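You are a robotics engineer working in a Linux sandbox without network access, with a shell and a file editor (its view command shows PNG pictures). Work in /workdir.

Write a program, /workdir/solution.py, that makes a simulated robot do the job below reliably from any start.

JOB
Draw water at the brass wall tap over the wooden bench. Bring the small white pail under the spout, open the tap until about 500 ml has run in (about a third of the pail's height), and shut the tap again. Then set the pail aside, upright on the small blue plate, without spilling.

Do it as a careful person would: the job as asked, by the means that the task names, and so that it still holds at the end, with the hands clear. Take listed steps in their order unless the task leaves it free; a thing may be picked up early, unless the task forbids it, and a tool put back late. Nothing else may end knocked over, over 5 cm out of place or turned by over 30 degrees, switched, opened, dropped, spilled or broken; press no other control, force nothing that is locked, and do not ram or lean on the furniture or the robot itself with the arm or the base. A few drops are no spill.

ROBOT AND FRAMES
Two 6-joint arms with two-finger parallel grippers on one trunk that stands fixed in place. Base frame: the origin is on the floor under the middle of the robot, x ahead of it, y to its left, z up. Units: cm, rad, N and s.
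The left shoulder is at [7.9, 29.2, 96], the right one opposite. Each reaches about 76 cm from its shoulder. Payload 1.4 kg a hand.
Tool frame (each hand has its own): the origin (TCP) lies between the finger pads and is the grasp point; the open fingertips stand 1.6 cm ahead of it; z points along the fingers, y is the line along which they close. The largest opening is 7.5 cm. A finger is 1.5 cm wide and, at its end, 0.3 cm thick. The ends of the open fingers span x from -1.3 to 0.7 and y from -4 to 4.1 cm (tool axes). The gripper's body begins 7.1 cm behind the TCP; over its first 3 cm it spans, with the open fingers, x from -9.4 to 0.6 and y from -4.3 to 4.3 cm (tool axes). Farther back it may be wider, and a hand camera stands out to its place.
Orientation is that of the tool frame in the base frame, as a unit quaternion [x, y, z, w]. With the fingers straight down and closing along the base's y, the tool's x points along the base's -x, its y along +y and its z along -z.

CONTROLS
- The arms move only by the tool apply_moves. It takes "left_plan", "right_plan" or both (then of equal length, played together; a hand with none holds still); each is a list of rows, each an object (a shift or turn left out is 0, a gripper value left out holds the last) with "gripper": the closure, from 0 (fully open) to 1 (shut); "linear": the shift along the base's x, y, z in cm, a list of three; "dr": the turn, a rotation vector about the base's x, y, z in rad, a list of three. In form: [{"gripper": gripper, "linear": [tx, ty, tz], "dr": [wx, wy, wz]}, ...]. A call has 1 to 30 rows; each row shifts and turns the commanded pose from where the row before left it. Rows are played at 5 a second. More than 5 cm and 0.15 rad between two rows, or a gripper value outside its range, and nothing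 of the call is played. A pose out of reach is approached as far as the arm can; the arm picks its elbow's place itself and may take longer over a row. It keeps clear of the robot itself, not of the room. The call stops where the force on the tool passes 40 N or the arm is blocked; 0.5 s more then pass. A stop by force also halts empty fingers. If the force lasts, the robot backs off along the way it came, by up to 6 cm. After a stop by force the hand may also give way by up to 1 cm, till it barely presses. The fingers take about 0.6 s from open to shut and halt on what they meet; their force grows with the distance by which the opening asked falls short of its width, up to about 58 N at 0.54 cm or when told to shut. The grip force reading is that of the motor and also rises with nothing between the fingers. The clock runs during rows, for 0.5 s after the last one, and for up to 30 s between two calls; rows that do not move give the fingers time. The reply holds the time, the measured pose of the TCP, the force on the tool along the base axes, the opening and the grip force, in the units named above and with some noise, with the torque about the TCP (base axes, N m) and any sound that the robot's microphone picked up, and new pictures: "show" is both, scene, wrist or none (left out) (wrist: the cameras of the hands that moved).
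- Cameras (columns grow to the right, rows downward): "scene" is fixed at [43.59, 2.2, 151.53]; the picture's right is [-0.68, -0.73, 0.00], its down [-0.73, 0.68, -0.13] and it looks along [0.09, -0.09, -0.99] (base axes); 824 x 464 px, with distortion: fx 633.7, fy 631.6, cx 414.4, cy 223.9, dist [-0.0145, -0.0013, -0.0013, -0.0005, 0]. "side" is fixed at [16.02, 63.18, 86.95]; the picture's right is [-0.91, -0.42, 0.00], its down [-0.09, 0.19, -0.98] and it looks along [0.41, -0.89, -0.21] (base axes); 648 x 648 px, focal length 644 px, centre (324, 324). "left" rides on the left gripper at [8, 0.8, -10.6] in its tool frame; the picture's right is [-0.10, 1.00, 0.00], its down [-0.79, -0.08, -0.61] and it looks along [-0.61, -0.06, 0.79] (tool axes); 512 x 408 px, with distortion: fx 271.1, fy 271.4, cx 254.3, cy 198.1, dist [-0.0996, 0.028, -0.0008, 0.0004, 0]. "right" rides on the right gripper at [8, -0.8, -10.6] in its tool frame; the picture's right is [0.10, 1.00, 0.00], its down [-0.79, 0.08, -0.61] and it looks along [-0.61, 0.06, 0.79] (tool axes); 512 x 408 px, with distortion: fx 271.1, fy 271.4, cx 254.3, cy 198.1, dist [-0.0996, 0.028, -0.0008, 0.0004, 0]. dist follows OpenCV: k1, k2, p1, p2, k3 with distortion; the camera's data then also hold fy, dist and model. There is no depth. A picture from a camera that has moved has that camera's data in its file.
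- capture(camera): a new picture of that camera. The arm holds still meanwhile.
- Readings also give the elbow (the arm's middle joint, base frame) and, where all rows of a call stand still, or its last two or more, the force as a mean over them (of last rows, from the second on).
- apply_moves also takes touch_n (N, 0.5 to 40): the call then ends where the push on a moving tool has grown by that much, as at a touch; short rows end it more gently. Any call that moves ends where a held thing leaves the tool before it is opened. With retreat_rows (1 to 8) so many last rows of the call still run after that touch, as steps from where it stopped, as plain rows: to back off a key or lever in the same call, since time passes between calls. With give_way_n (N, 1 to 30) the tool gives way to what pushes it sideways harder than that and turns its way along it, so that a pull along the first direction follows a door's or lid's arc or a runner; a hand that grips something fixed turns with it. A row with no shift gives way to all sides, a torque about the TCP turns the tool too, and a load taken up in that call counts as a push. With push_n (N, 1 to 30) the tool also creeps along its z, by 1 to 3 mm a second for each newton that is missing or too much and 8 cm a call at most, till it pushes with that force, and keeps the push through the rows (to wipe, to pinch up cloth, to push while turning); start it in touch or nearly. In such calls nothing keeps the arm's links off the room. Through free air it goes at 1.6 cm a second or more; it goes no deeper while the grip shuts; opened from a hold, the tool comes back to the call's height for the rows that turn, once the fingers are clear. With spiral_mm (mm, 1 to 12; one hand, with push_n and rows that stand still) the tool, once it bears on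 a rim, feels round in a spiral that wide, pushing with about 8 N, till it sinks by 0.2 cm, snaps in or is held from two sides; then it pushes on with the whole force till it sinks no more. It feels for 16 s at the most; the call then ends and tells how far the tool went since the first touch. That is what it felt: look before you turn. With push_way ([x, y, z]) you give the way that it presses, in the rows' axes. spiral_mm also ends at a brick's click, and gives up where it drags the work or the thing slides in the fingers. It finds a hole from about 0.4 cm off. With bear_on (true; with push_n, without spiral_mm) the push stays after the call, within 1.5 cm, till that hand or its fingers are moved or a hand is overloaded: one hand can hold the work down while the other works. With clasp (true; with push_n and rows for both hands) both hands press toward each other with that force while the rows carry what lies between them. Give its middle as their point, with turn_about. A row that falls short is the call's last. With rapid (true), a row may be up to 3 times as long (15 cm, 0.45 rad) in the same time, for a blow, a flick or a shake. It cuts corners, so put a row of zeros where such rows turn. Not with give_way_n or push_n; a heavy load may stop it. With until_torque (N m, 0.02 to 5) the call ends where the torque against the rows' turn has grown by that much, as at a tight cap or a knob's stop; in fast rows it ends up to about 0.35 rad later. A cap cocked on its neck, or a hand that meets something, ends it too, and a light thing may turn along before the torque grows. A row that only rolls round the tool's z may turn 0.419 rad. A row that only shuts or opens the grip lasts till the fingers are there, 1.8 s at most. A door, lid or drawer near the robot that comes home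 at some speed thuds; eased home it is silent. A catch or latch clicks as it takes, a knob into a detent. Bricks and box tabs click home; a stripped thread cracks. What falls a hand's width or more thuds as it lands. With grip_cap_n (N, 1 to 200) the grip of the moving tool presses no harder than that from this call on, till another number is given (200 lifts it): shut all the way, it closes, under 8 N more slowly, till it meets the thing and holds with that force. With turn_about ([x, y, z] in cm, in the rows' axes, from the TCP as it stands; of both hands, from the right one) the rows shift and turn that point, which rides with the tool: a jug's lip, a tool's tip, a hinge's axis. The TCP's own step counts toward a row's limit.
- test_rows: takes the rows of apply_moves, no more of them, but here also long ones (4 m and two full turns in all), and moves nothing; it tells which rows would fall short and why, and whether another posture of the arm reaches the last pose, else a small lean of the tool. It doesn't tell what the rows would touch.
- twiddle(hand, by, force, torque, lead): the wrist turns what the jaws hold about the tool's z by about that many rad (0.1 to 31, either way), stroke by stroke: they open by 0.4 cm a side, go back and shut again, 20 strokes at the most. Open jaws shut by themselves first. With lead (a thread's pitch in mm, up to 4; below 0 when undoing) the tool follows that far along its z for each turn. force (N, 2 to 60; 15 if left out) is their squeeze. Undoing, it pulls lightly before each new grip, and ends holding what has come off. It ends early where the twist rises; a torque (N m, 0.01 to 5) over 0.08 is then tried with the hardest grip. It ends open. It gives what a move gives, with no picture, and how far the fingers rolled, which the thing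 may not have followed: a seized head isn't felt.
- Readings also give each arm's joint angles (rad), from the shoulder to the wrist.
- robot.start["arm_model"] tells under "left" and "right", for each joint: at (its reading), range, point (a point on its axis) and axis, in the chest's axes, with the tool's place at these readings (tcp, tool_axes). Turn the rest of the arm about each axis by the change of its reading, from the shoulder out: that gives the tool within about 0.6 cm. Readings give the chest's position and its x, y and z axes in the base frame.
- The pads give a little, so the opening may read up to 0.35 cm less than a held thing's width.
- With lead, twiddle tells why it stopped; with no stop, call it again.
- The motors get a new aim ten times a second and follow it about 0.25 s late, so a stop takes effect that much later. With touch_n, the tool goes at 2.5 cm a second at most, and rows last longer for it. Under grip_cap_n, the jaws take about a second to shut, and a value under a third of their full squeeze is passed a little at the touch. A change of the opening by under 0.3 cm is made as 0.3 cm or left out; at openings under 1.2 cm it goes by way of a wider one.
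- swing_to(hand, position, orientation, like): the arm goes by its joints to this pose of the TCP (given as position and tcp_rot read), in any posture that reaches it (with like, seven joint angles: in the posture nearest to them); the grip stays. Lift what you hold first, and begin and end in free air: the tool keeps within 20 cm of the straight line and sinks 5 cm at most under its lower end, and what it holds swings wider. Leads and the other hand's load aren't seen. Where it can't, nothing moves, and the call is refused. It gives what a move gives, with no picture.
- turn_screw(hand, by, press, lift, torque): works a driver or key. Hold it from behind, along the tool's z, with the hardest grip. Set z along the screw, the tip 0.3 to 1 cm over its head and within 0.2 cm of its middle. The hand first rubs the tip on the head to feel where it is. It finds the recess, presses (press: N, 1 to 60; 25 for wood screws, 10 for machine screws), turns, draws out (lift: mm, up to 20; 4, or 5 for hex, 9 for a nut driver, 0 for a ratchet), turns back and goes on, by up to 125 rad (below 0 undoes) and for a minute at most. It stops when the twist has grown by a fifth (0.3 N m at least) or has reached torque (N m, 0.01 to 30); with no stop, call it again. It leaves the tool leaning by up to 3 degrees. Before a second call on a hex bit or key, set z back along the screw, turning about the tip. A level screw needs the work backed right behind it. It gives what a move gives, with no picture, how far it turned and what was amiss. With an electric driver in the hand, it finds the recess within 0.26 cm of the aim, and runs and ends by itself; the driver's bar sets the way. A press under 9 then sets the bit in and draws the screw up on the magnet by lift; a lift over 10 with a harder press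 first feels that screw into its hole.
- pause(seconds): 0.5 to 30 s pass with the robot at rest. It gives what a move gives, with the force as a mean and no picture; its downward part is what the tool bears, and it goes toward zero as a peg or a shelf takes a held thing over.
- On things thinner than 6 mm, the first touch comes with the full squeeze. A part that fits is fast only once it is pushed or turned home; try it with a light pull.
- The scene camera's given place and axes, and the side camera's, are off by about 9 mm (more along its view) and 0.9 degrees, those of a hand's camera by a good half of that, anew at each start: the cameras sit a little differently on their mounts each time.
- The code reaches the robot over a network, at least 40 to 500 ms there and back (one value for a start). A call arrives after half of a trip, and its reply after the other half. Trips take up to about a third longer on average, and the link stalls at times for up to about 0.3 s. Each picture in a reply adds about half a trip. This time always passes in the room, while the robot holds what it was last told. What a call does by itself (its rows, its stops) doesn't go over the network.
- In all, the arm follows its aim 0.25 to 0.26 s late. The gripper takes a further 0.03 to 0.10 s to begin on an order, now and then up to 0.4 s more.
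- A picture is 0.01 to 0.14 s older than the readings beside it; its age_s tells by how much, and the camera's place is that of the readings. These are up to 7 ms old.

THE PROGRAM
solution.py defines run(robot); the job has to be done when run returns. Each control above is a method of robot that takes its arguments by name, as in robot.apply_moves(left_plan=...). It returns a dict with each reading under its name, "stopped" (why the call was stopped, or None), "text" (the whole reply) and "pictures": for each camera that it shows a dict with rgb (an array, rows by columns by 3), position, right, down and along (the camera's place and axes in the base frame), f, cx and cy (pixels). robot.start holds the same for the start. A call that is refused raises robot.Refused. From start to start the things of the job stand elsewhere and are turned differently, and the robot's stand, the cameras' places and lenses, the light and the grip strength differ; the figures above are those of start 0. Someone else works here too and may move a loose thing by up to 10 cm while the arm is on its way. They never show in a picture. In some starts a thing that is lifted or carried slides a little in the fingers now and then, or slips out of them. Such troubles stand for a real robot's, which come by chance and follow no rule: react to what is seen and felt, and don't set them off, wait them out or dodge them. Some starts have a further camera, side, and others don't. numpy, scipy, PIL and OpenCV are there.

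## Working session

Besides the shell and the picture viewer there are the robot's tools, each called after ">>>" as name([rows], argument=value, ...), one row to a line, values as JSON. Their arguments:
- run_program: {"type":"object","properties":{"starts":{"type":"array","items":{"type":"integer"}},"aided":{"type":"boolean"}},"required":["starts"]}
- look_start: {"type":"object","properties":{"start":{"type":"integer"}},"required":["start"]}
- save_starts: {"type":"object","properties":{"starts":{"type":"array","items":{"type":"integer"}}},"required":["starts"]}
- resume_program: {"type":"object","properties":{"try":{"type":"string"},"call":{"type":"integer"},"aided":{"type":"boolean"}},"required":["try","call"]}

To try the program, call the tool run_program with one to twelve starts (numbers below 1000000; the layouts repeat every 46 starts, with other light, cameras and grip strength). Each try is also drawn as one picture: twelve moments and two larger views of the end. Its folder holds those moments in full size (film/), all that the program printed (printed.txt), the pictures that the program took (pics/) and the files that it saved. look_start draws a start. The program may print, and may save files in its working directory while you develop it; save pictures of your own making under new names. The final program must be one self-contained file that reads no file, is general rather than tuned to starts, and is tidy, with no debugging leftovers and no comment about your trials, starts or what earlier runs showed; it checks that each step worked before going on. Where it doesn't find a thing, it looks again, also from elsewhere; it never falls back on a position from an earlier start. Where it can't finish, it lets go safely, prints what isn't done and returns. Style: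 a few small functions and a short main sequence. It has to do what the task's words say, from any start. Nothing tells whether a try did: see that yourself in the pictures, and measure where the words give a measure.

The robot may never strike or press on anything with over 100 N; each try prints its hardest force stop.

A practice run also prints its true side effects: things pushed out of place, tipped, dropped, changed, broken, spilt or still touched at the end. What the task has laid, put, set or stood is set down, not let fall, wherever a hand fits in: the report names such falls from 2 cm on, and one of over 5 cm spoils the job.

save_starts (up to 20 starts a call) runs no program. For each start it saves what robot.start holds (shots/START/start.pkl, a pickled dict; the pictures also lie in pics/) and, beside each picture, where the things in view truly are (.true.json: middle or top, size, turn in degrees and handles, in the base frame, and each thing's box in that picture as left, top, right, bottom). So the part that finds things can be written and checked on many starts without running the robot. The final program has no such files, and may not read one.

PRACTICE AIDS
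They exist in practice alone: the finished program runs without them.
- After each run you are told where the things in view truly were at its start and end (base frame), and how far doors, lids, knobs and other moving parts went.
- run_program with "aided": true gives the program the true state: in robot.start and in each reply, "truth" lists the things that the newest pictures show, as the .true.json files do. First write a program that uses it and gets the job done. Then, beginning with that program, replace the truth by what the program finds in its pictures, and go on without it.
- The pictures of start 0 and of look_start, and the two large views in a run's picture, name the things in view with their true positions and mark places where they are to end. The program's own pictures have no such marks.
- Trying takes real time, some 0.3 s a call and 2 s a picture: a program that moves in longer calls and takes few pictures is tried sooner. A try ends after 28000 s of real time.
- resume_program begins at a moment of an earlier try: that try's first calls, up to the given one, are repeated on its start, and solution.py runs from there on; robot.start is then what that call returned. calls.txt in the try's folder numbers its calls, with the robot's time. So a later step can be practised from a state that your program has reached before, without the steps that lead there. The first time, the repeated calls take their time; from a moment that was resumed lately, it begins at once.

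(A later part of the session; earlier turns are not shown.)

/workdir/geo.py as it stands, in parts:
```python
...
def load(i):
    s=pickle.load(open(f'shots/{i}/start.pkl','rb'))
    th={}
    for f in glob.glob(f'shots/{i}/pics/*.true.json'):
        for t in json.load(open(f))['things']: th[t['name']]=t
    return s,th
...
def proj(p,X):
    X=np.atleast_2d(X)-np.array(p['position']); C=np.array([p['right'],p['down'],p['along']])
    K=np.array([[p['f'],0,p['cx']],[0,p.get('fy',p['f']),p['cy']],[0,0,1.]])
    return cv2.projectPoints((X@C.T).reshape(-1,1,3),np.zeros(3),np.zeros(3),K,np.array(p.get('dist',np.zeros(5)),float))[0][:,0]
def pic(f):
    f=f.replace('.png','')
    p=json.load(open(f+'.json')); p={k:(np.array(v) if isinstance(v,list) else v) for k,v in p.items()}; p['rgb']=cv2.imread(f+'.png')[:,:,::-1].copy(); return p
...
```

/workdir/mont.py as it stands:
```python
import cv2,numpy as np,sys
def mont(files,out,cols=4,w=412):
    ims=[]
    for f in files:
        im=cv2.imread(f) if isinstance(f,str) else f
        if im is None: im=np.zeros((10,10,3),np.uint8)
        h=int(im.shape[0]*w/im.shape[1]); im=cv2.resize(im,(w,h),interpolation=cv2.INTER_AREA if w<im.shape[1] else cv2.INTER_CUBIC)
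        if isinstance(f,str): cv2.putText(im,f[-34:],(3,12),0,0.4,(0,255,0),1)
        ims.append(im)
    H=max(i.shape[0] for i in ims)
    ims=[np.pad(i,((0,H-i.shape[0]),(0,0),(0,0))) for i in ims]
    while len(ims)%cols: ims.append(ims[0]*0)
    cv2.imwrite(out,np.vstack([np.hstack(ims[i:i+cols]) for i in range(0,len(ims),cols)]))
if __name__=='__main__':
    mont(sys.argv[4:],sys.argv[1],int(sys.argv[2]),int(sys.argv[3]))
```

View /workdir/v/a.png

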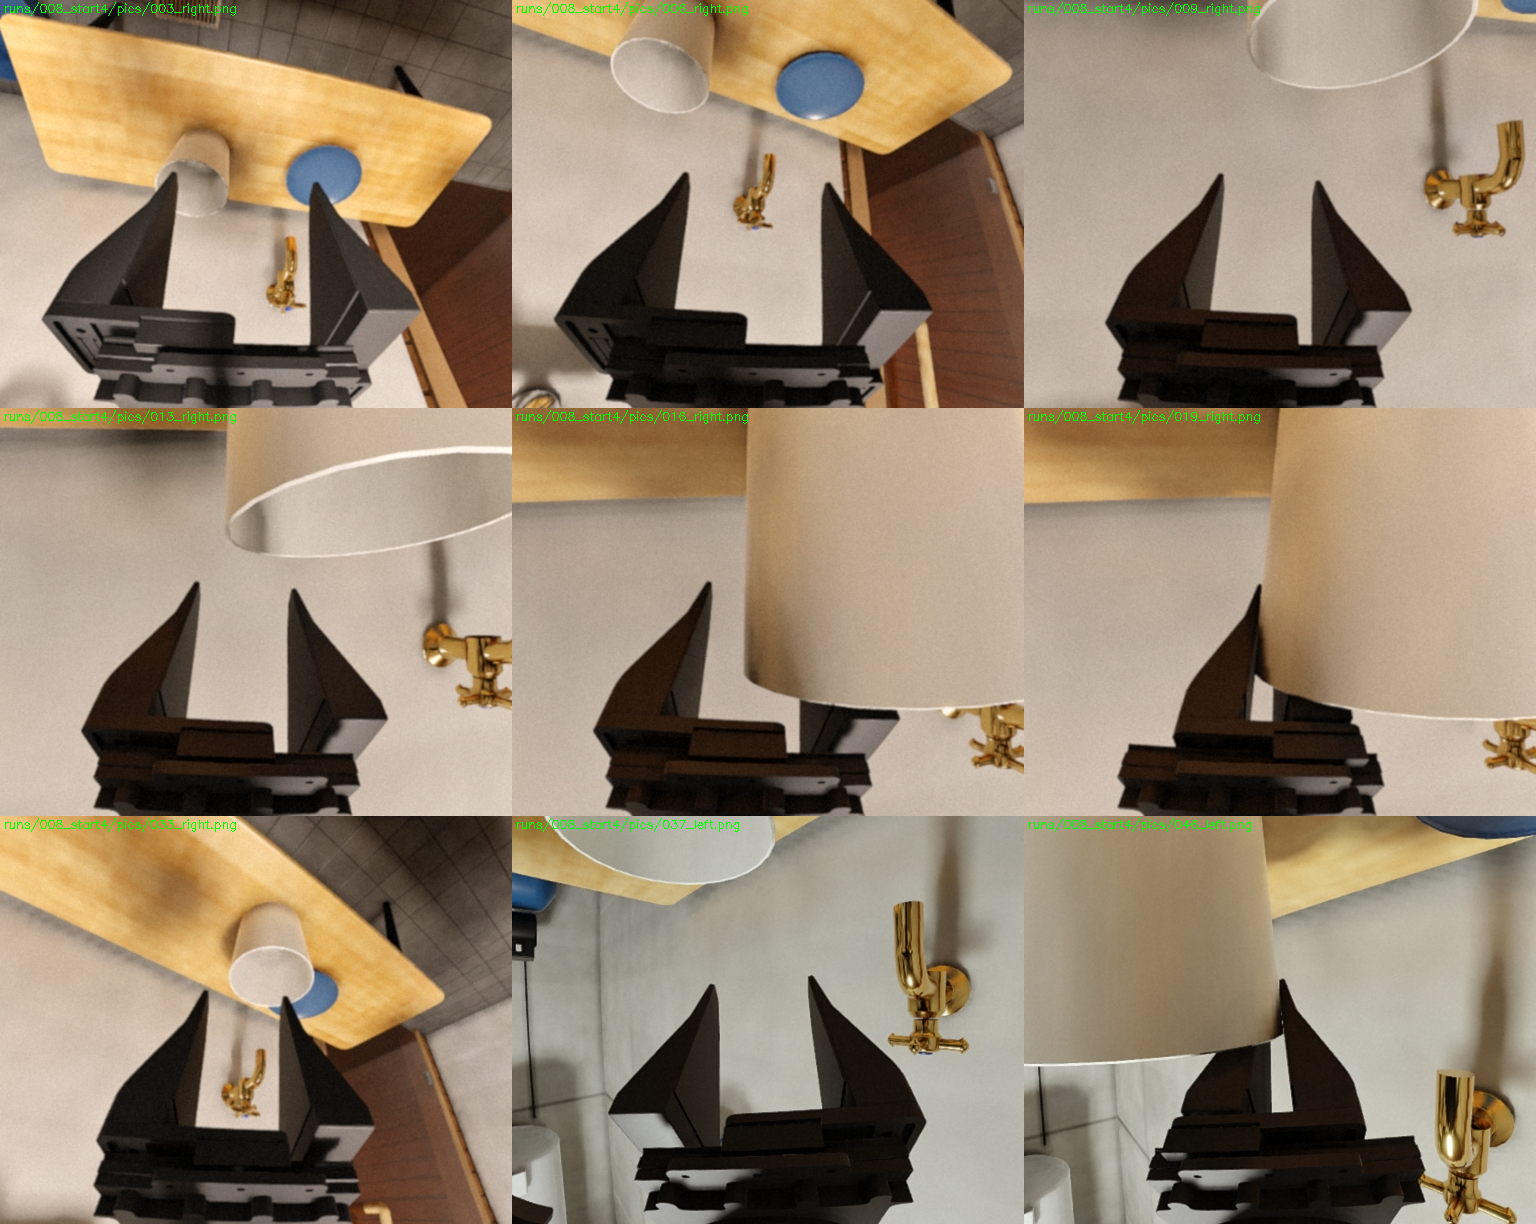

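View /workdir/v/b.png

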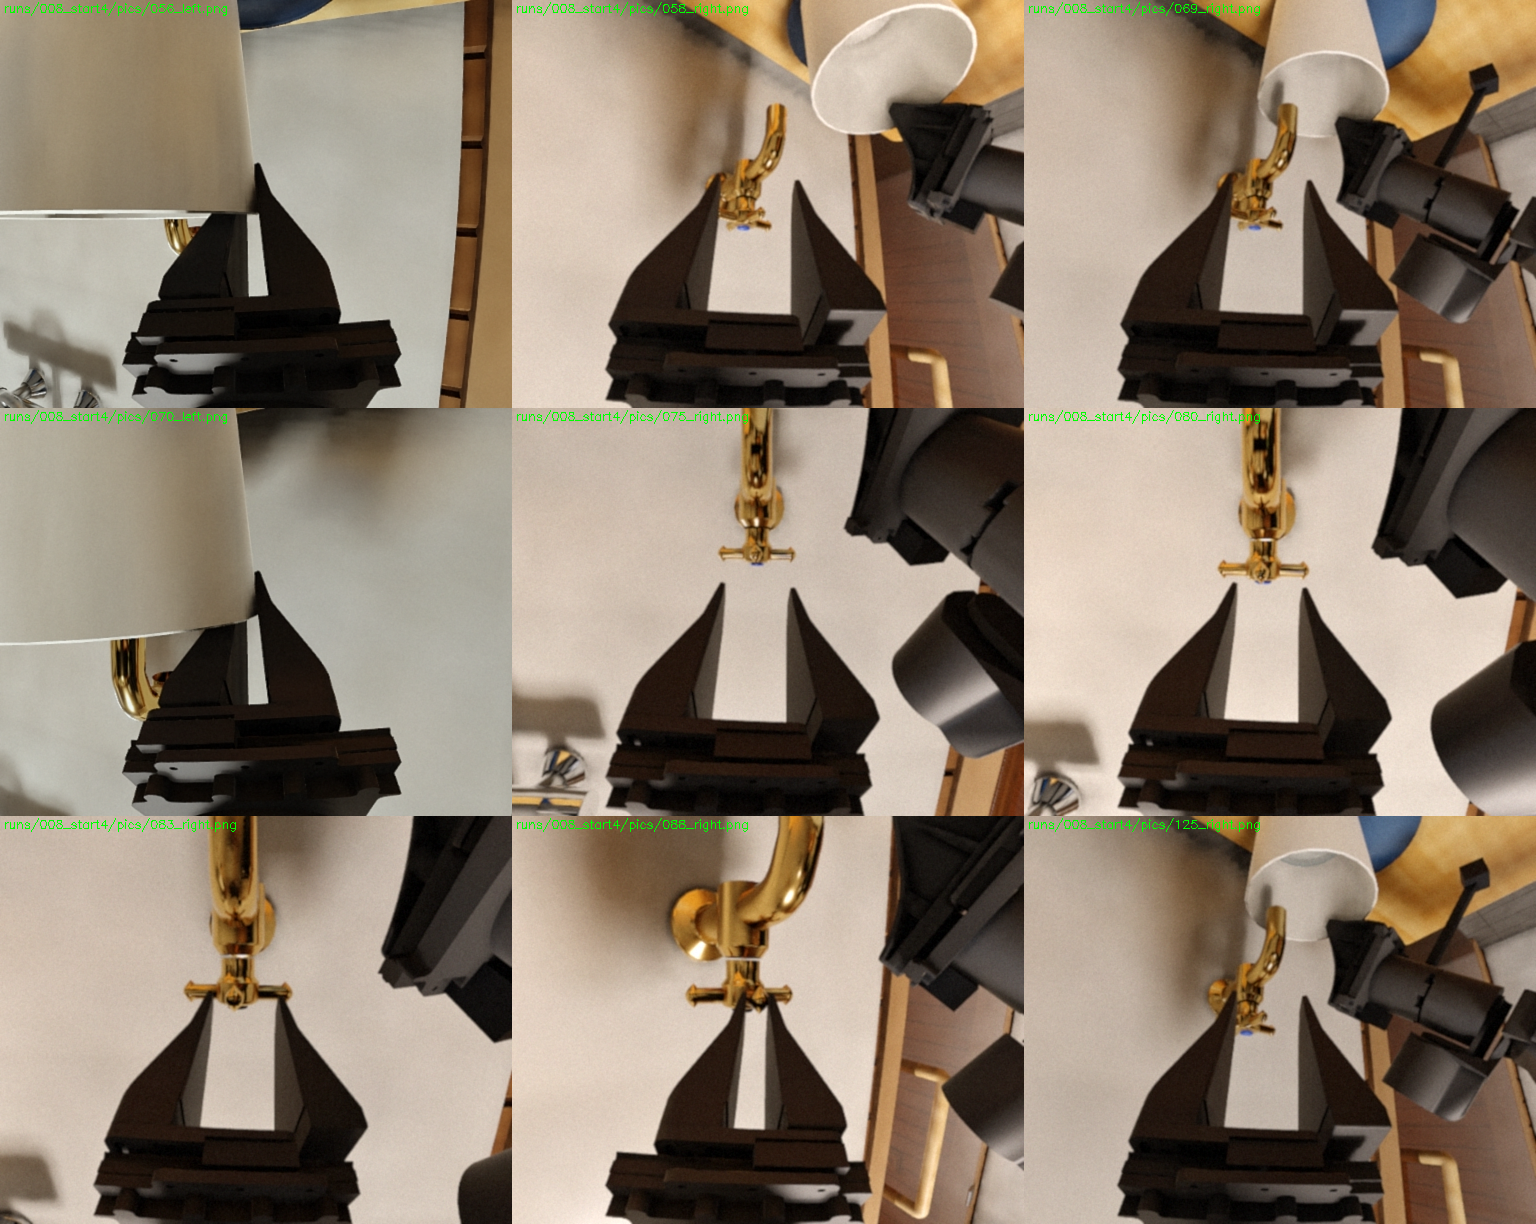

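```bash
cd /workdir && cat > t.py <<'E'
from geo import *
from mont import mont
P='runs/008_start4/pics/'
ims=[]
for f,(u,v) in [('009_right',(450,175)),('037_left',(410,165)),('083_right',(240,110)),('088_right',(240,110)),('080_right',(240,110)),('046_left',(420,320))]:
    im=cv2.imread(P+f+'.png'); im=np.pad(im,((100,100),(100,100),(0,0)))
    ims.append(cv2.resize(im[v:v+200,u:u+200][::-1,::-1],None,fx=2.6,fy=2.6,interpolation=cv2.INTER_CUBIC))
mont(ims,'v/a.png',3,520)
s=pickle.load(open('shots/0/start.pkl','rb'))
for k,v in s['arm_model']['right'].items(): print(k,np.round(v,2).tolist())
E
python3 t.py; cat runs/007_start1/solution.py | tail -50; ls runs/00[4-7]*/pics | grep png | tr '\n' ' '
```

```text
at [0.53, 0.25, 0.0, 1.56, 1.33, 1.56, 0.53]
range [[-2.58, 3.02], [-1.54, 2.06], [0.0, 0.0], [0.03, 3.05], [-1.54, 1.54], [0.03, 3.11], [-2.06, 2.06]]
point [[6.0, -30.0, -4.09], [7.73, -28.99, 0.0], [7.73, -28.99, 0.0], [13.33, -25.72, 25.59], [35.12, -13.01, 25.76], [38.56, -11.01, 18.38], [35.15, -12.97, 14.83]]
axis [[0.0, 0.0, 1.0], [-0.5, 0.86, 0.0], [0.0, 0.0, 0.0], [-0.5, 0.86, 0.0], [-0.5, 0.86, 0.0], [-0.86, -0.5, -0.0], [0.0, 0.01, -1.0]]
import numpy as np, json
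from scipy.spatial.transform import Rotation as Rot
np.set_printoptions(precision=2,suppress=True,linewidth=170)
def tool(heading,tilt,roll=0):
    base=np.diag([-1.,1,-1])
    return (Rot.from_euler('z',heading,degrees=True)*Rot.from_euler('y',-tilt,degrees=True)).as_matrix()@base@Rot.from_euler('z',roll,degrees=True).as_matrix()
class H:
    def __init__(s,robot,side):
        s.r=robot;s.side=side;s.last=robot.start;s.P,s.A=s.pose()
    def pose(s):
        return np.array(s.last[s.side+'_position']),Rot.from_quat(s.last[s.side+'_tcp_rot']).as_matrix()
    def go(s,P,A=None,step=2.5,rstep=0.1,grip=None,hold=0,**kw):
        A=s.A if A is None else A
        d=np.array(P,float)-s.P; w=Rot.from_matrix(A@s.A.T).as_rotvec()
        n=int(max(1,np.ceil(np.linalg.norm(d)/step),np.ceil(np.linalg.norm(w)/rstep)))
        rows=[dict(linear=(d/n).tolist(),dr=(w/n).tolist()) for _ in range(n)]+[{'linear':[0,0,0]}]*hold
        if grip is not None: rows=[dict(r,gripper=grip) for r in rows]
        s.last=s.r.apply_moves(**{s.side+'_plan':rows},**kw)
        s.P=np.array(P,float);s.A=A
        p,a=s.pose(); L=s.last
        print(s.side,'t',L['clock'],'cmd',s.P,'err',p-s.P,'rot',np.degrees(Rot.from_matrix(a@A.T).as_rotvec()),'F',L[s.side+'_ft_force'],'M',L[s.side+'_moment'],'w',L[s.side+'_grip_width'],L[s.side+'_finger_force'],L['stopped'])
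        return s.last
def T(r): return {t['name']:t for t in r['truth']}
def run(robot):
    R=H(robot,'right');L=H(robot,'left')
    Rz=Rot.from_euler('z',-8,degrees=True).as_matrix()
    R.P=np.array([55.68,0.78,74.6]);R.A=Rz@tool(0,60)
    L.P=np.array([52,12,70.]);L.A=tool(-90,5)
    r=L.go([50,22,72]); print(r['text'])
    r=R.go(R.P,show='wrist');print(T(r)['tap head']['now'])
    R.go(R.P,grip=.5)
    R.go([47,-1,76])
    r=R.go([35,-25,80],tool(0,30),show='scene');print(T(r)['tap head']['now'])
    L.go([52,12,75],tool(-60,0),show='wrist')
    L.go([50,8,74],tool(-45,15),show='wrist')
    L.go([50,2,78],tool(-30,15),show='wrist')
    L.go([53,-2,80],tool(-30,15),show='wrist')
    L.go([48,0,68],tool(-30,10),show='wrist')
    L.go([40,20,80],tool(-30,15))
    R.go([48,-5,78],tool(30,20),show='wrist')
    R.go([53,-3,79],tool(30,20),show='wrist')
    R.go([50,-5,70],tool(30,20),show='wrist')
000_left.png 000_right.png 000_scene.png 000_side.png 001_right.png 001_scene.png 002_right.png 002_scene.png 003_right.png 004_side.png 005_right.png 006_right.png 007_side.png 008_right.png 008_scene.png 009_side.png 010_right.png 011_right.png 012_right.png 012_scene.png 013_right.png 014_right.png 015_side.png 000_left.png 000_right.png 000_scene.png 000_side.png 002_right.png 003_right.png 005_right.png 006_right.png 007_right.png 008_right.png 010_side.png 013_right.png 016_right.png 019_left.png 020_right.png 021_side.png 022_right.png 024_side.png 025_side.png 027_right.png 028_right.png 029_right.png 030_left.png 031_right.png 033_left.png 034_right.png 035_left.png 036_side.png 037_right.png 038_left.png 039_right.png 040_left.png 041_right.png 043_left.png 044_right.png 045_left.png 047_left.png 048_scene.png 049_side.png 051_side.png 054_right.png 057_scene.png 058_left.png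 059_left.png 060_left.png 061_left.png 063_left.png 065_right.png 067_right.png 068_right.png Traceback (most recent call last):
  File "/workdir/t.py", line 10, in <module>
    for k,v in s['arm_model']['right'].items(): print(k,np.round(v,2).tolist())
                                                        ~~~~~~~~^^^^^
    return _wrapfunc(a, 'round', decimals=decimals, out=out)
    return _wrapit(obj, method, *args, **kwds)
    result = getattr(arr, method)(*args, **kwds)
numpy._core._exceptions._UFuncOutputCastingError: Cannot cast ufunc 'multiply' output from dtype('float64') to dtype('bool') with casting rule 'same_kind'
```

View /workdir/v/a.png

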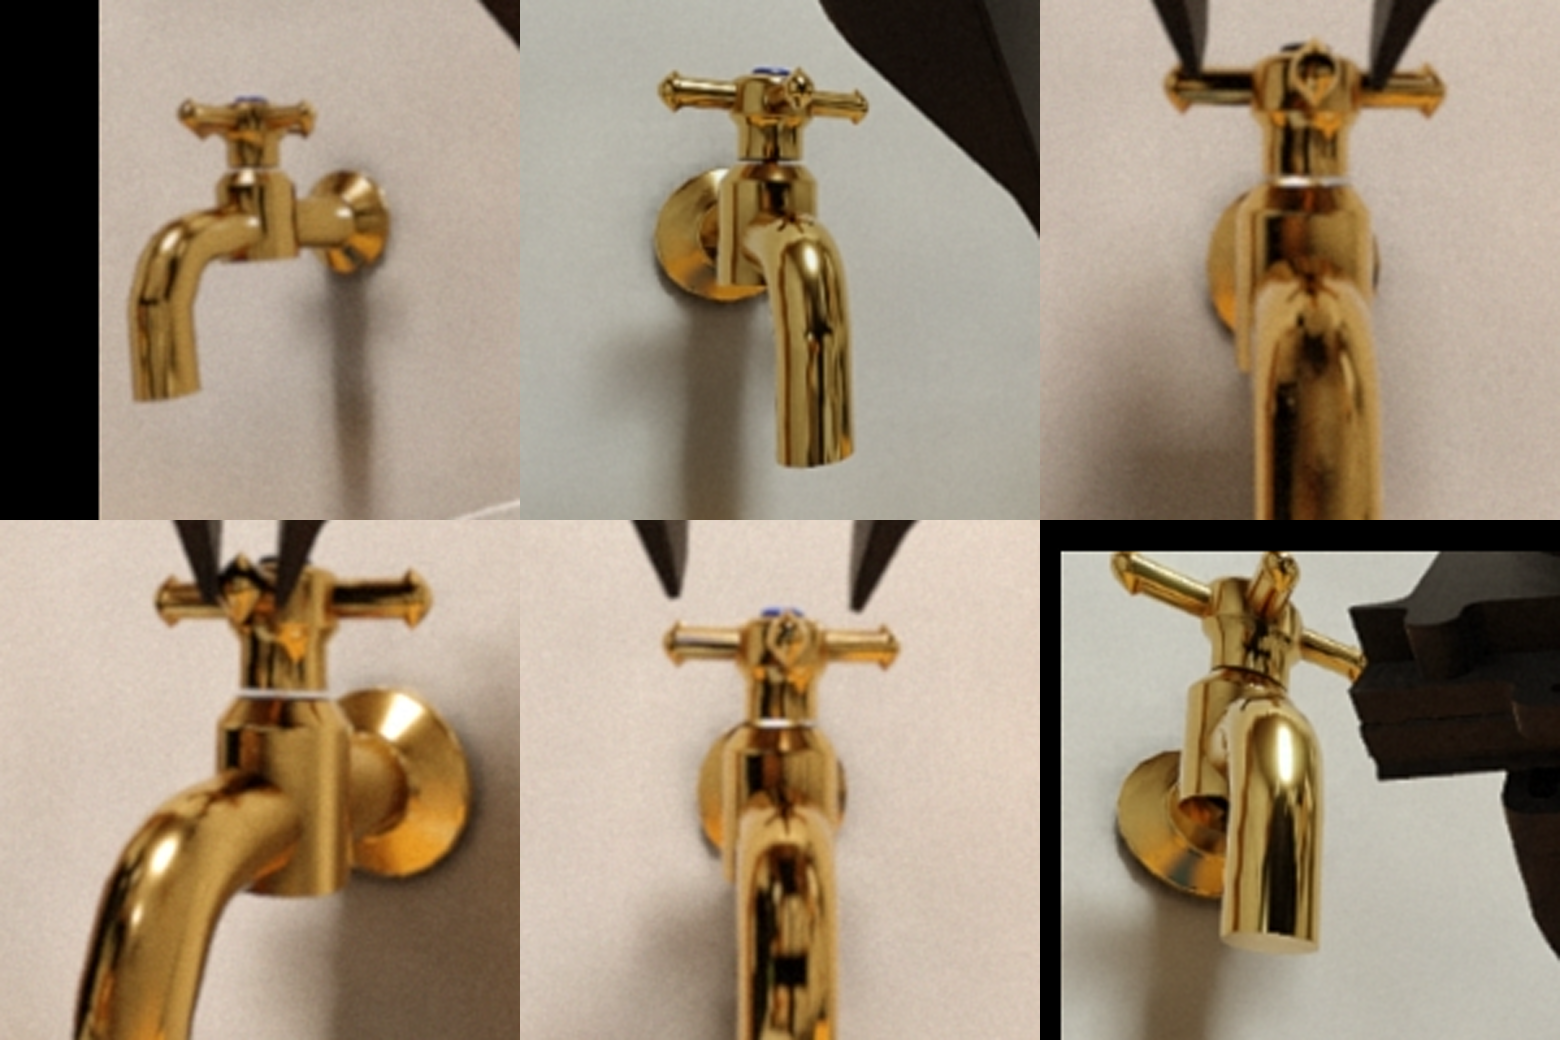

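```bash
cd /workdir && cat > tapfit.py <<'E'
from geo import *
from mont import mont
from scipy.spatial.transform import Rotation as Rot
from scipy.optimize import least_squares
import scipy.sparse as sp
np.set_printoptions(precision=2,suppress=True,linewidth=170)
def warmth(rgb):
    l=np.log(cv2.GaussianBlur(rgb.astype(np.float32),(0,0),.7)+20); return (l[...,0]+l[...,1])/2-l[...,2], l.mean(2)
def rays(p,uv):
    K=np.array([[p['f'],0,p['cx']],[0,p.get('fy',p['f']),p['cy']],[0,0,1.]])
    xy=cv2.undistortPoints(np.array(uv,float).reshape(-1,1,2),K,np.array(p.get('dist',np.zeros(5)),float))[:,0]
    d=np.c_[xy,np.ones(len(xy))]@np.array([p['right'],p['down'],p['along']]); return d/np.linalg.norm(d,axis=1)[:,None]
names='rodL rodR knobA knobB knobR hubA hubB hubR neckR bodyA bodyB bodyR pz pipeR flA flB flR s0z s1x s1z s2x s2z s3x s3z s4x s4z spR'.split()
S0=np.array([3.5,.45,3.0,3.3,.62,-.9,.7,1.3,1.0,-7,-3.1,1.55,-4.9,1.25,5.4,5.9,2.85,-4.6,-2.5,-4.8,-4.2,-6.2,-4.9,-8.2,-4.9,-11.7,1.05])
def prims(S,ang):
    d=dict(zip(names,S)); g=type('o',(),d)
    P=[]
    for k in range(4):
        e=np.array([np.cos(ang+k*np.pi/2),np.sin(ang+k*np.pi/2),0])
        P+=[(0*e,g.rodL*e,g.rodR),(g.knobA*e,g.knobB*e,g.knobR)]
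    P+=[((0,0,g.hubA),(0,0,g.hubB),g.hubR),((0,0,-4),(0,0,0),g.neckR),((0,0,g.bodyA),(0,0,g.bodyB),g.bodyR),((0,0,g.pz),(5.6,0,g.pz),g.pipeR),((g.flA,0,g.pz),(g.flB,0,g.pz),g.flR)]
    q=[(0,0,g.s0z),(g.s1x,0,g.s1z),(g.s2x,0,g.s2z),(g.s3x,0,g.s3z),(g.s4x,0,g.s4z)]
    P+=[(a,b,g.spR) for a,b in zip(q,q[1:])]
    return [np.array([p[i] for p in P],float) for i in range(3)]
def sdf(X,pr):
    a,b,r=pr; m=(a+b)/2; L=np.linalg.norm(b-a,axis=1); u=(b-a)/L[:,None]
    h=X@u.T-(m*u).sum(1); d2=(X*X).sum(-1)[...,None]-2*X@m.T+(m*m).sum(1)
    q1=np.sqrt(np.maximum(d2-h*h,0))-r; q2=abs(h)-L/2
    return (np.hypot(np.maximum(q1,0),np.maximum(q2,0))+np.minimum(np.maximum(q1,q2),0)).min(-1)
def outline(p,T):
    w,l=warmth(p['rgb']); uv=proj(p,T+[0,0,-5])[0]; rad=p['f']*11/np.linalg.norm(T-p['position'])
    yy,xx=np.mgrid[:w.shape[0],:w.shape[1]]; roi=np.hypot(xx-uv[0],yy-uv[1])<rad
    bright=l>np.percentile(l[roi],70)-.5
    w0=np.median(w[roi&bright]); m=((w>w0+.33)&roi).astype(np.uint8)
    cs=[c[:,0] for c in cv2.findContours(m,cv2.RETR_EXTERNAL,cv2.CHAIN_APPROX_NONE)[0] if len(c)>40]
    if not cs: return np.zeros((0,2))
    c=np.vstack(cs); wall=cv2.dilate((bright&(w<w0+.2)).astype(np.uint8),np.ones((5,5)))
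    ok=(wall[c[:,1],c[:,0]]>0)&(c.min(1)>1)&(c[:,0]<w.shape[1]-2)&(c[:,1]<w.shape[0]-2)
    return c[ok].astype(float)
def frame(D,x):
    return D['o']+x[3:6], D['r']@Rot.from_rotvec(x[:3]).as_matrix().T
def depth(D,x,S):
    o,r=frame(D,x); t=np.linalg.norm(o+[0,0,5])+np.arange(-10,10,.15); v=sdf(o+r[:,None]*t[:,None],prims(S,x[6])); D['t']=t[v.argmin(1)]
def res(D,x,S,soft):
    o,r=frame(D,x); e=sdf(o+r*D['t'][:,None],prims(S,x[6]))/D['t']*D['p']['f']+x[7]
    D['e']=e
    return np.r_[soft*np.sign(e)*np.sqrt(np.log1p((e/soft)**2))/3,x[:3]/D['sr'],x[3:6]/D['st'],x[6]/.02,x[7]/.5]
def single(D,S):
    x=np.zeros(8); 
    c=D['r'].mean(0); g=-D['o']+[-1,0,-5]; g/=np.linalg.norm(g)
    if D['sr']>.03: x[:3]=np.cross(c/np.linalg.norm(c),g)*.7
    for soft in (10,10,6,6,3,3,1.5,1.5,1,1):
        depth(D,x,S); x=least_squares(lambda x:res(D,x,S,soft),x,max_nfev=5).x
    depth(D,x,S); res(D,x,S,1); D['x']=x
def show(D,S):
    p=D['p']; im=p['rgb'][:,:,::-1].copy(); c=D['uv'].mean(0).astype(int); h=int(p['f']*10/np.linalg.norm(D['o'])); 
    im=np.pad(im,((h,h),(h,h),(0,0)))[c[1]:c[1]+2*h,c[0]:c[0]+2*h]; k=380/(2*h); im=cv2.resize(im,(380,380),interpolation=cv2.INTER_CUBIC)
    for (u,v),e in zip(D['uv'],D['e']): cv2.circle(im,(int((u-c[0]+h+.5)*k),int((v-c[1]+h+.5)*k)),1,(0,255,0) if abs(e)<1 else (0,0,255) if e>0 else (255,0,0),-1)
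    return im
if __name__=='__main__':
    Ds=[]
    def add(p,T,sr,st):
        p['position']=np.array(p['position'])
        uv=outline(p,T)
        if len(uv)<120: return
        uv=uv[::max(1,len(uv)//200)]
        D=dict(p=p,uv=uv,r=rays(p,uv),o=p['position']-T,sr=sr,st=st); single(D,S0)
        q=np.mean(abs(D['e'])<1.5); print(len(uv),round(q,2),np.degrees(D['x'][:3]),D['x'][3:])
        if q>.7: Ds.append(D)
    for f in '006_right 009_right 037_left 040_left 075_right 080_right 083_right 104_right 118_right 033_right 069_right'.split():
        add(pic('runs/008_start4/pics/'+f),np.array([69.1,0,74.4]),.05,1.2)
    for i in range(46):
        s,th=load(i); 
        if 'side' in s['pictures'] and any(t['name']=='tap head' for t in json.load(open(f'shots/{i}/pics/000_side.true.json'))['things']):
            add(s['pictures']['side'],np.array(th['tap head']['centre'])+[0,0,.9],.012,.7)
    pickle.dump(Ds,open('Ds.pkl','wb')); print(len(Ds))
    mont([show(D,S0) for D in Ds[:16]],'v/a.png',4,380)
E
time python3 tapfit.py
```

```text
182 0.86 [ 1.59 -1.11 -1.24] [-0.03 -0.47  0.58 -0.    0.36]
388 0.84 [ 2.37 -1.09 -1.32] [-0.21  0.38  0.2   0.    0.69]
375 0.44 [-2.74 -0.03  0.05] [ 1.6  -0.44  0.12 -0.    1.36]
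370 0.26 [ 0.21  1.66 -0.63] [ 2.28 -0.48  1.08  0.    0.17]
362 0.84 [ 3.53 -1.85 -2.95] [-0.52  1.82  0.24  0.    0.67]
382 0.82 [ 3.75 -1.18 -1.59] [0.28 1.58 0.5  0.01 1.61]
215 0.52 [ 3.64 -1.14 -0.27] [0.34 1.29 0.5  0.   0.5 ]
395 0.82 [ 4.09 -1.03 -1.8 ] [0.07 1.31 0.6  0.   1.08]
220 0.73 [ 3.64 -1.99 -2.6 ] [-0.93  1.63  0.25  0.    0.25]
171 0.89 [ 0.21 -1.12 -2.23] [-0.44 -1.02  0.68 -0.    0.35]
282 0.83 [ 1.98  0.58 -1.23] [-0.97 -0.49  0.74  0.    0.61]
396 0.83 [-0.06 -0.59 -0.15] [0.1  0.07 0.2  0.   0.7 ]
244 0.84 [-0.06 -0.01  0.71] [-0.64 -0.21  0.08  0.    0.74]
217 0.67 [ 0.34 -0.21  0.01] [ 0.26  0.4   0.13 -0.    0.33]
250 0.71 [ 0.15  0.07 -0.29] [ 0.45  0.36 -0.16 -0.    0.53]
220 0.84 [-0.35 -0.18 -0.04] [ 0.04 -0.02  0.28 -0.    0.86]
233 0.7 [ 0.05 -0.39 -0.67] [ 0.39 -0.2   0.05  0.    0.24]
200 0.78 [-0.28 -0.37 -0.14] [ 0.07 -0.2   0.26 -0.    0.33]
218 0.85 [ 0.02 -0.22  0.11] [ 0.    0.38  0.1  -0.    0.78]
381 0.78 [-0.14  0.01 -0.05] [-0.03  0.22  0.11 -0.    0.72]
380 0.88 [-0.36  0.15  0.05] [ 0.11 -0.15  0.25 -0.    0.93]
329 0.81 [-0.03 -0.26  0.17] [-0.38  0.85  0.33  0.    0.56]
214 0.77 [-0.13 -0.22  0.23] [ 0.48 -0.45 -0.03 -0.    0.39]
241 0.77 [ 0.07 -0.19 -0.28] [-0.02 -0.37  0.15 -0.    0.36]
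210 0.88 [-0.09 -0.1   0.15] [-0.05  0.53  0.2  -0.    0.6 ]
215 0.8 [-0.31 -0.21 -0.01] [ 0.04  0.39  0.49 -0.    0.27]
377 0.86 [-0.26 -0.24  0.4 ] [0.13 0.2  0.21 0.   0.89]
218 0.61 [ 0.07 -0.1   0.07] [ 0.08  0.58  0.12 -0.    0.27]
226 0.69 [ 0.33 -0.37 -0.1 ] [ 0.07  0.05  0.21 -0.    0.46]
388 0.83 [ 0.22 -0.28 -0.12] [-0.46 -1.09  0.5   0.    0.84]
338 0.86 [0.29 0.02 0.13] [ 0.12  0.03 -0.24 -0.    0.85]
229 0.69 [-0.47 -0.06 -0.19] [-0.06 -0.38  0.32  0.    0.23]
392 0.87 [ 0.14 -0.22 -0.64] [ 0.25 -0.33  0.06  0.    0.68]
215 0.87 [-0.55 -0.37 -0.36] [-0.04 -0.29  0.41  0.    0.58]
259 0.64 [ 0.22 -0.47 -0.03] [-0.03 -0.38  0.17 -0.    0.38]
233 0.82 [-0.64 -0.07  0.26] [ 0.18  0.27  0.55 -0.    0.36]
214 0.84 [-0.42  0.05 -0.29] [ 0.04 -0.54  0.12 -0.    0.75]
239 0.73 [ 0.53 -0.28 -0.3 ] [-0.   -0.38  0.42  0.    0.62]
253 0.75 [ 0.41 -0.54 -0.03] [ 0.11 -0.09  0.37 -0.    0.47]
214 0.8 [ 0.11 -0.05 -0.2 ] [-0.02  0.16  0.02  0.    0.2 ]
216 0.7 [ 0.23 -0.01 -0.21] [ 0.04 -0.19  0.15 -0.    0.8 ]
311 0.81 [-0.05 -0.13 -0.4 ] [-0.03 -0.4   0.18 -0.    0.49]
202 0.77 [ 0.08 -0.03 -0.08] [0.   0.36 0.06 0.   0.4 ]
230 0.78 [-0.14 -0.22  0.  ] [-0.05  0.22  0.21  0.    0.9 ]
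348 0.86 [-0.7  -0.47 -0.39] [ 0.23 -0.62  0.41  0.    0.8 ]
278 0.64 [ 0.29 -0.25 -0.08] [-0.06 -0.17  0.22  0.    0.56]
247 0.66 [ 0.39 -0.07  0.19] [ 0.07  0.38  0.11 -0.    0.27]
380 0.66 [-0.37  0.2  -0.42] [-0.28 -0.69  0.19  0.    0.35]
224 0.66 [ 0.37 -0.55 -0.33] [ 0.46  0.12  0.08 -0.    0.14]
253 0.72 [ 0.52 -0.22  0.03] [-0.11 -0.08  0.48  0.    0.7 ]
376 0.85 [-0.3  -0.37 -0.05] [ 0.5  -0.81 -0.14  0.    0.76]
225 0.72 [0.03 0.17 0.24] [-0.07  0.16 -0.08 -0.    0.74]
38
real	0m23.692s
user	0m19.215s
sys	0m3.878s
```

View /workdir/v/a.png

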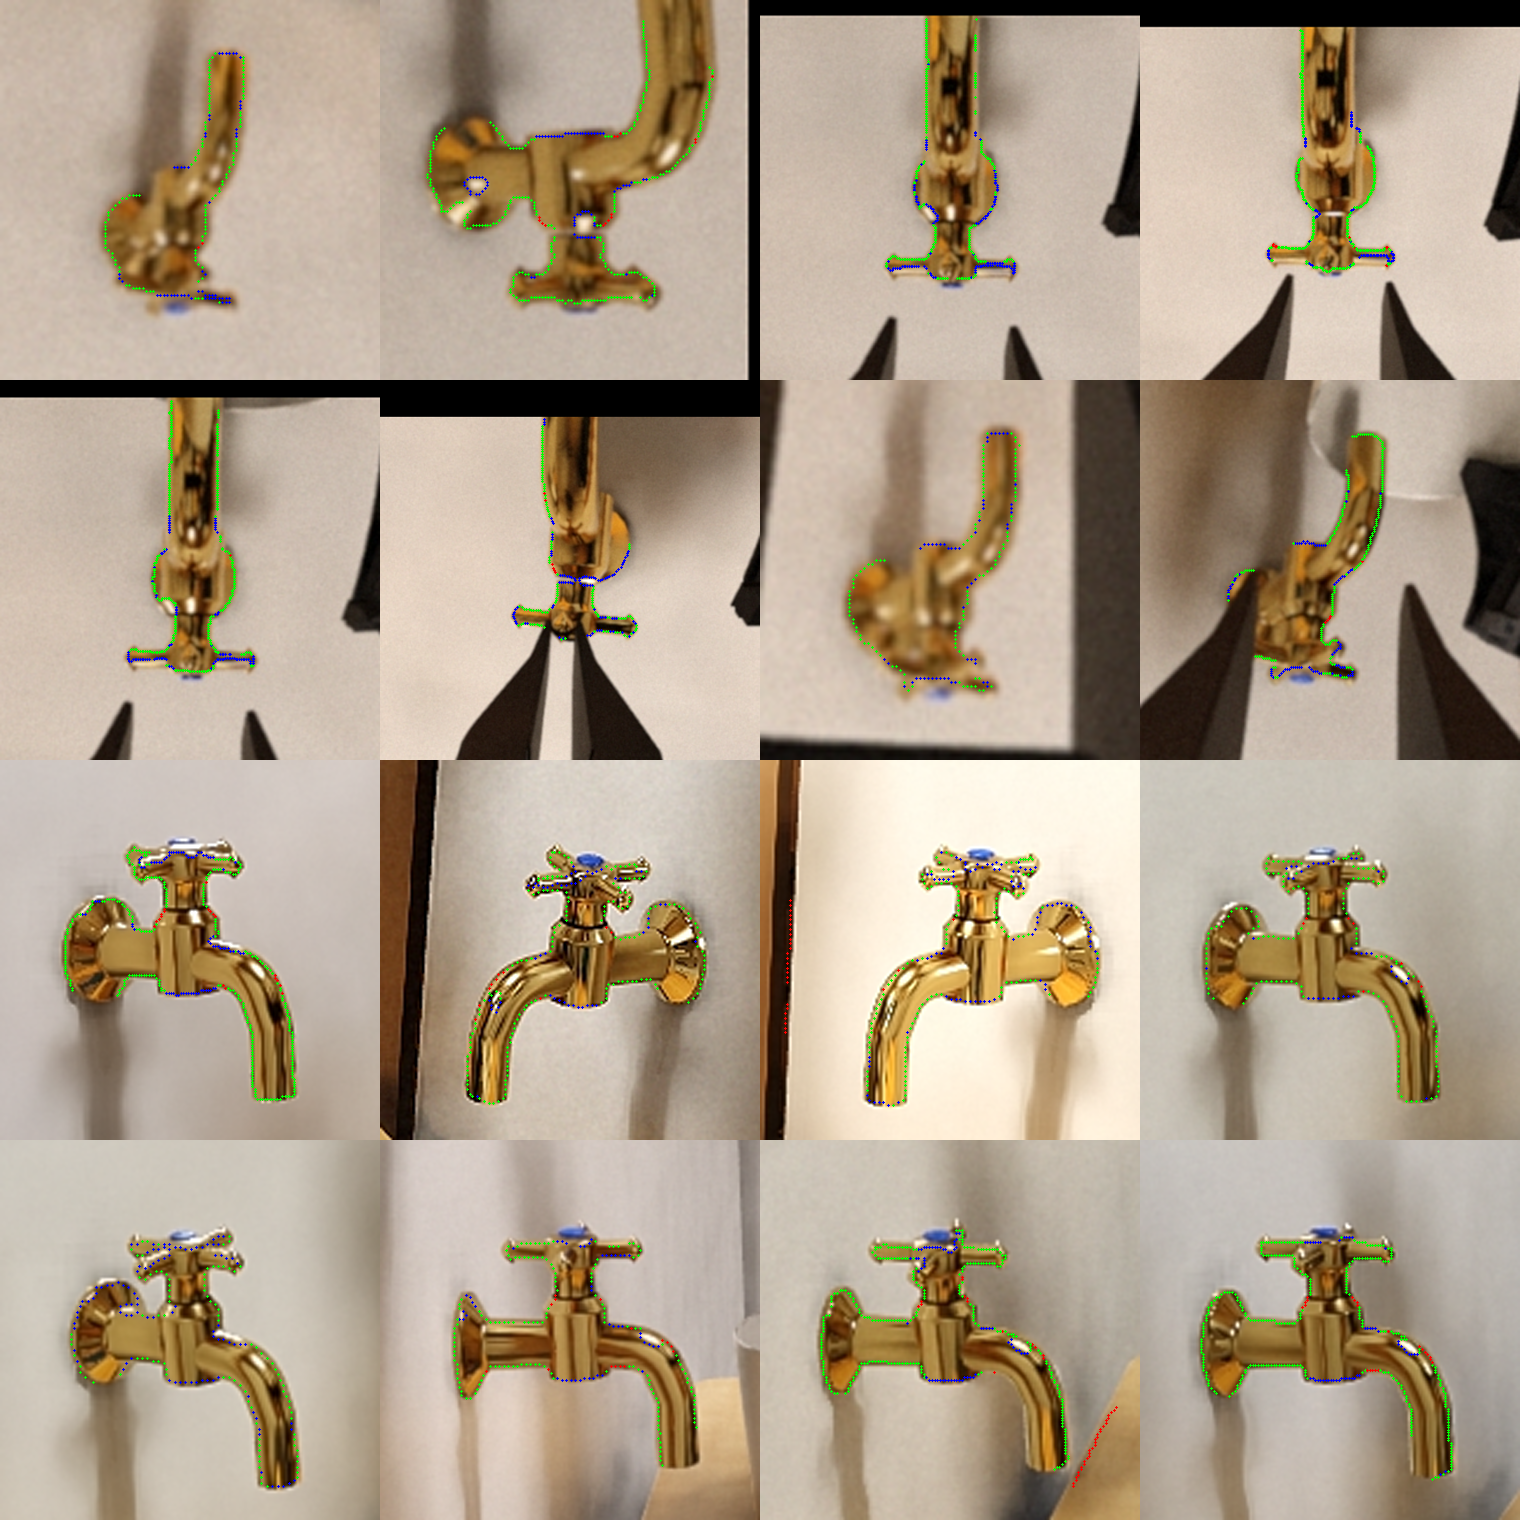

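```bash
cd /workdir && python3 - <<'E'
s=open('tapfit.py').read()
s=s.replace("rad=p['f']*11/","rad=p['f']*14/")
s=s.replace("""    w0=np.median(w[roi&bright]); m=((w>w0+.33)&roi).astype(np.uint8)
""","""    w0=np.median(w[roi&bright]); l0=np.median(l[roi&bright]); g=w-w0-.25*np.maximum(l0-l,0); m=((g>.17)&roi).astype(np.uint8)
    m=cv2.morphologyEx(m,cv2.MORPH_CLOSE,np.ones((3,3)))
""")
s=s.replace("if len(c)>40]","if len(c)>40 and roi[c[:,0,1],c[:,0,0]].all() and cv2.erode(roi.astype(np.uint8),np.ones((5,5)))[c[:,0,1],c[:,0,0]].mean()>.97]")
s=s.replace("(bright&(w<w0+.2))","((l>l0-.9)&(g<.1))")
open('tapfit.py','w').write(s)
E
python3 tapfit.py | head -14; cat > t.py <<'E'
from tapfit import *
Ds=pickle.load(open('Ds.pkl','rb')); S=S0.copy(); n=len(S)
for it in range(5):
    for D in Ds: depth(D,D['x'],S)
    def f(z): return np.r_[np.concatenate([res(D,z[n+8*i:n+8*i+8],z[:n],1) for i,D in enumerate(Ds)]),(z[:n]-S0)/.5]
    rows=[len(D['r'])+8 for D in Ds]
    J=sp.vstack([sp.hstack([np.ones((sum(rows),n)),sp.block_diag([np.ones((r,8)) for r in rows])]),sp.hstack([sp.eye(n),np.zeros((n,8*len(Ds)))])])
    z=least_squares(f,np.r_[S,np.concatenate([D['x'] for D in Ds])],jac_sparsity=J,max_nfev=8,x_scale='jac').x
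    S=z[:n]
    for i,D in enumerate(Ds): D['x']=z[n+8*i:n+8*i+8]
    print(np.mean([np.mean(abs(D['e'])<1) for D in Ds]))
print({k:round(v,2) for k,v in zip(names,S.tolist())})
X=np.array([D['x'] for D in Ds]); print(X[:10]); print(X[10:].mean(0),X[10:].std(0))
print('range bias',np.mean([D['x'][3:6]@D['o']/np.linalg.norm(D['o']) for D in Ds[10:]]))
mont([show(D,S) for D in Ds[:16]],'v/a.png',4,380)
E
time python3 t.py
```

```text
202 0.87 [ 1.03 -1.73 -1.29] [-0.49 -0.29  0.37 -0.    0.15]
203 0.89 [ 3.7  -1.7  -1.83] [-0.17  1.38  0.28  0.    0.55]
238 0.82 [ 3.8  -1.87 -1.66] [-0.66  1.66  0.16 -0.    0.32]
254 0.7 [ 4.63 -0.82 -0.98] [-0.01  1.43  0.61 -0.    0.67]
206 0.89 [ 4.02 -1.72 -1.61] [ 0.13  1.26  0.26 -0.    0.82]
259 0.83 [ 3.52 -4.22 -1.71] [-0.86  1.38 -0.44  0.    0.12]
190 0.85 [-0.17 -1.28 -2.16] [ 0.11 -0.49  0.56  0.    0.17]
318 0.86 [ 1.3   0.89 -1.85] [-0.61  0.21  0.8   0.    0.48]
208 0.83 [-0.21 -0.47 -0.1 ] [ 0.38 -0.27  0.07  0.    0.43]
231 0.84 [-0.02  0.1   0.69] [ 0.04  0.73 -0.39  0.    0.45]
220 0.8 [ 0.26 -0.4   0.07] [ 0.46  0.61  0.03 -0.    0.25]
207 0.88 [ 0.11  0.   -0.25] [ 0.08 -0.17  0.01 -0.    0.29]
203 0.88 [-0.23 -0.39 -0.08] [-0.42  0.61  0.39  0.    0.49]
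397 0.89 [-0.01 -0.46 -0.63] [ 0.27 -0.48  0.15  0.    0.56]
0.8981578180029606
0.9208230375172427
0.9273579272609616
0.9290726510270696
0.9305131439715345
{'rodL': 3.1, 'rodR': 0.35, 'knobA': 3.1, 'knobB': 3.16, 'knobR': 1.15, 'hubA': -0.89, 'hubB': 0.31, 'hubR': 1.18, 'neckR': 0.93, 'bodyA': -6.5, 'bodyB': -2.84, 'bodyR': 1.48, 'pz': -4.93, 'pipeR': 1.18, 'flA': 5.59, 'flB': 5.65, 'flR': 3.03, 's0z': -5.13, 's1x': -2.81, 's1z': -5.12, 's2x': -4.22, 's2z': -5.93, 's3x': -4.88, 's3z': -8.11, 's4x': -4.89, 's4z': -11.57, 'spR': 1.03}
[[ 0.02 -0.03 -0.02 -0.48 -0.31  0.55 -0.    0.15]
 [ 0.06 -0.02 -0.04 -0.14  1.47  0.52 -0.    0.13]
 [ 0.07 -0.03 -0.03 -0.65  1.7   0.28 -0.   -0.16]
 [ 0.06 -0.01 -0.04 -0.02  1.77  0.62  0.    0.05]
 [ 0.07 -0.02 -0.04  0.17  1.49  0.54 -0.    0.19]
 [ 0.06 -0.06 -0.04 -0.74  1.51 -0.15 -0.   -0.52]
 [-0.   -0.02 -0.04  0.03 -0.53  0.54  0.    0.24]
 [ 0.02  0.01 -0.02 -0.75 -0.05  0.76 -0.    0.14]
 [-0.   -0.01  0.    0.22 -0.22  0.2  -0.    0.03]
 [-0.    0.    0.01 -0.14  0.57 -0.23 -0.    0.04]]
[ 0.   -0.   -0.    0.05 -0.01  0.2  -0.    0.04] [0.01 0.   0.   0.21 0.36 0.16 0.   0.1 ]
range bias 0.010170800219920569
real	0m22.366s
user	0m26.232s
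sys	0m1.255s
```

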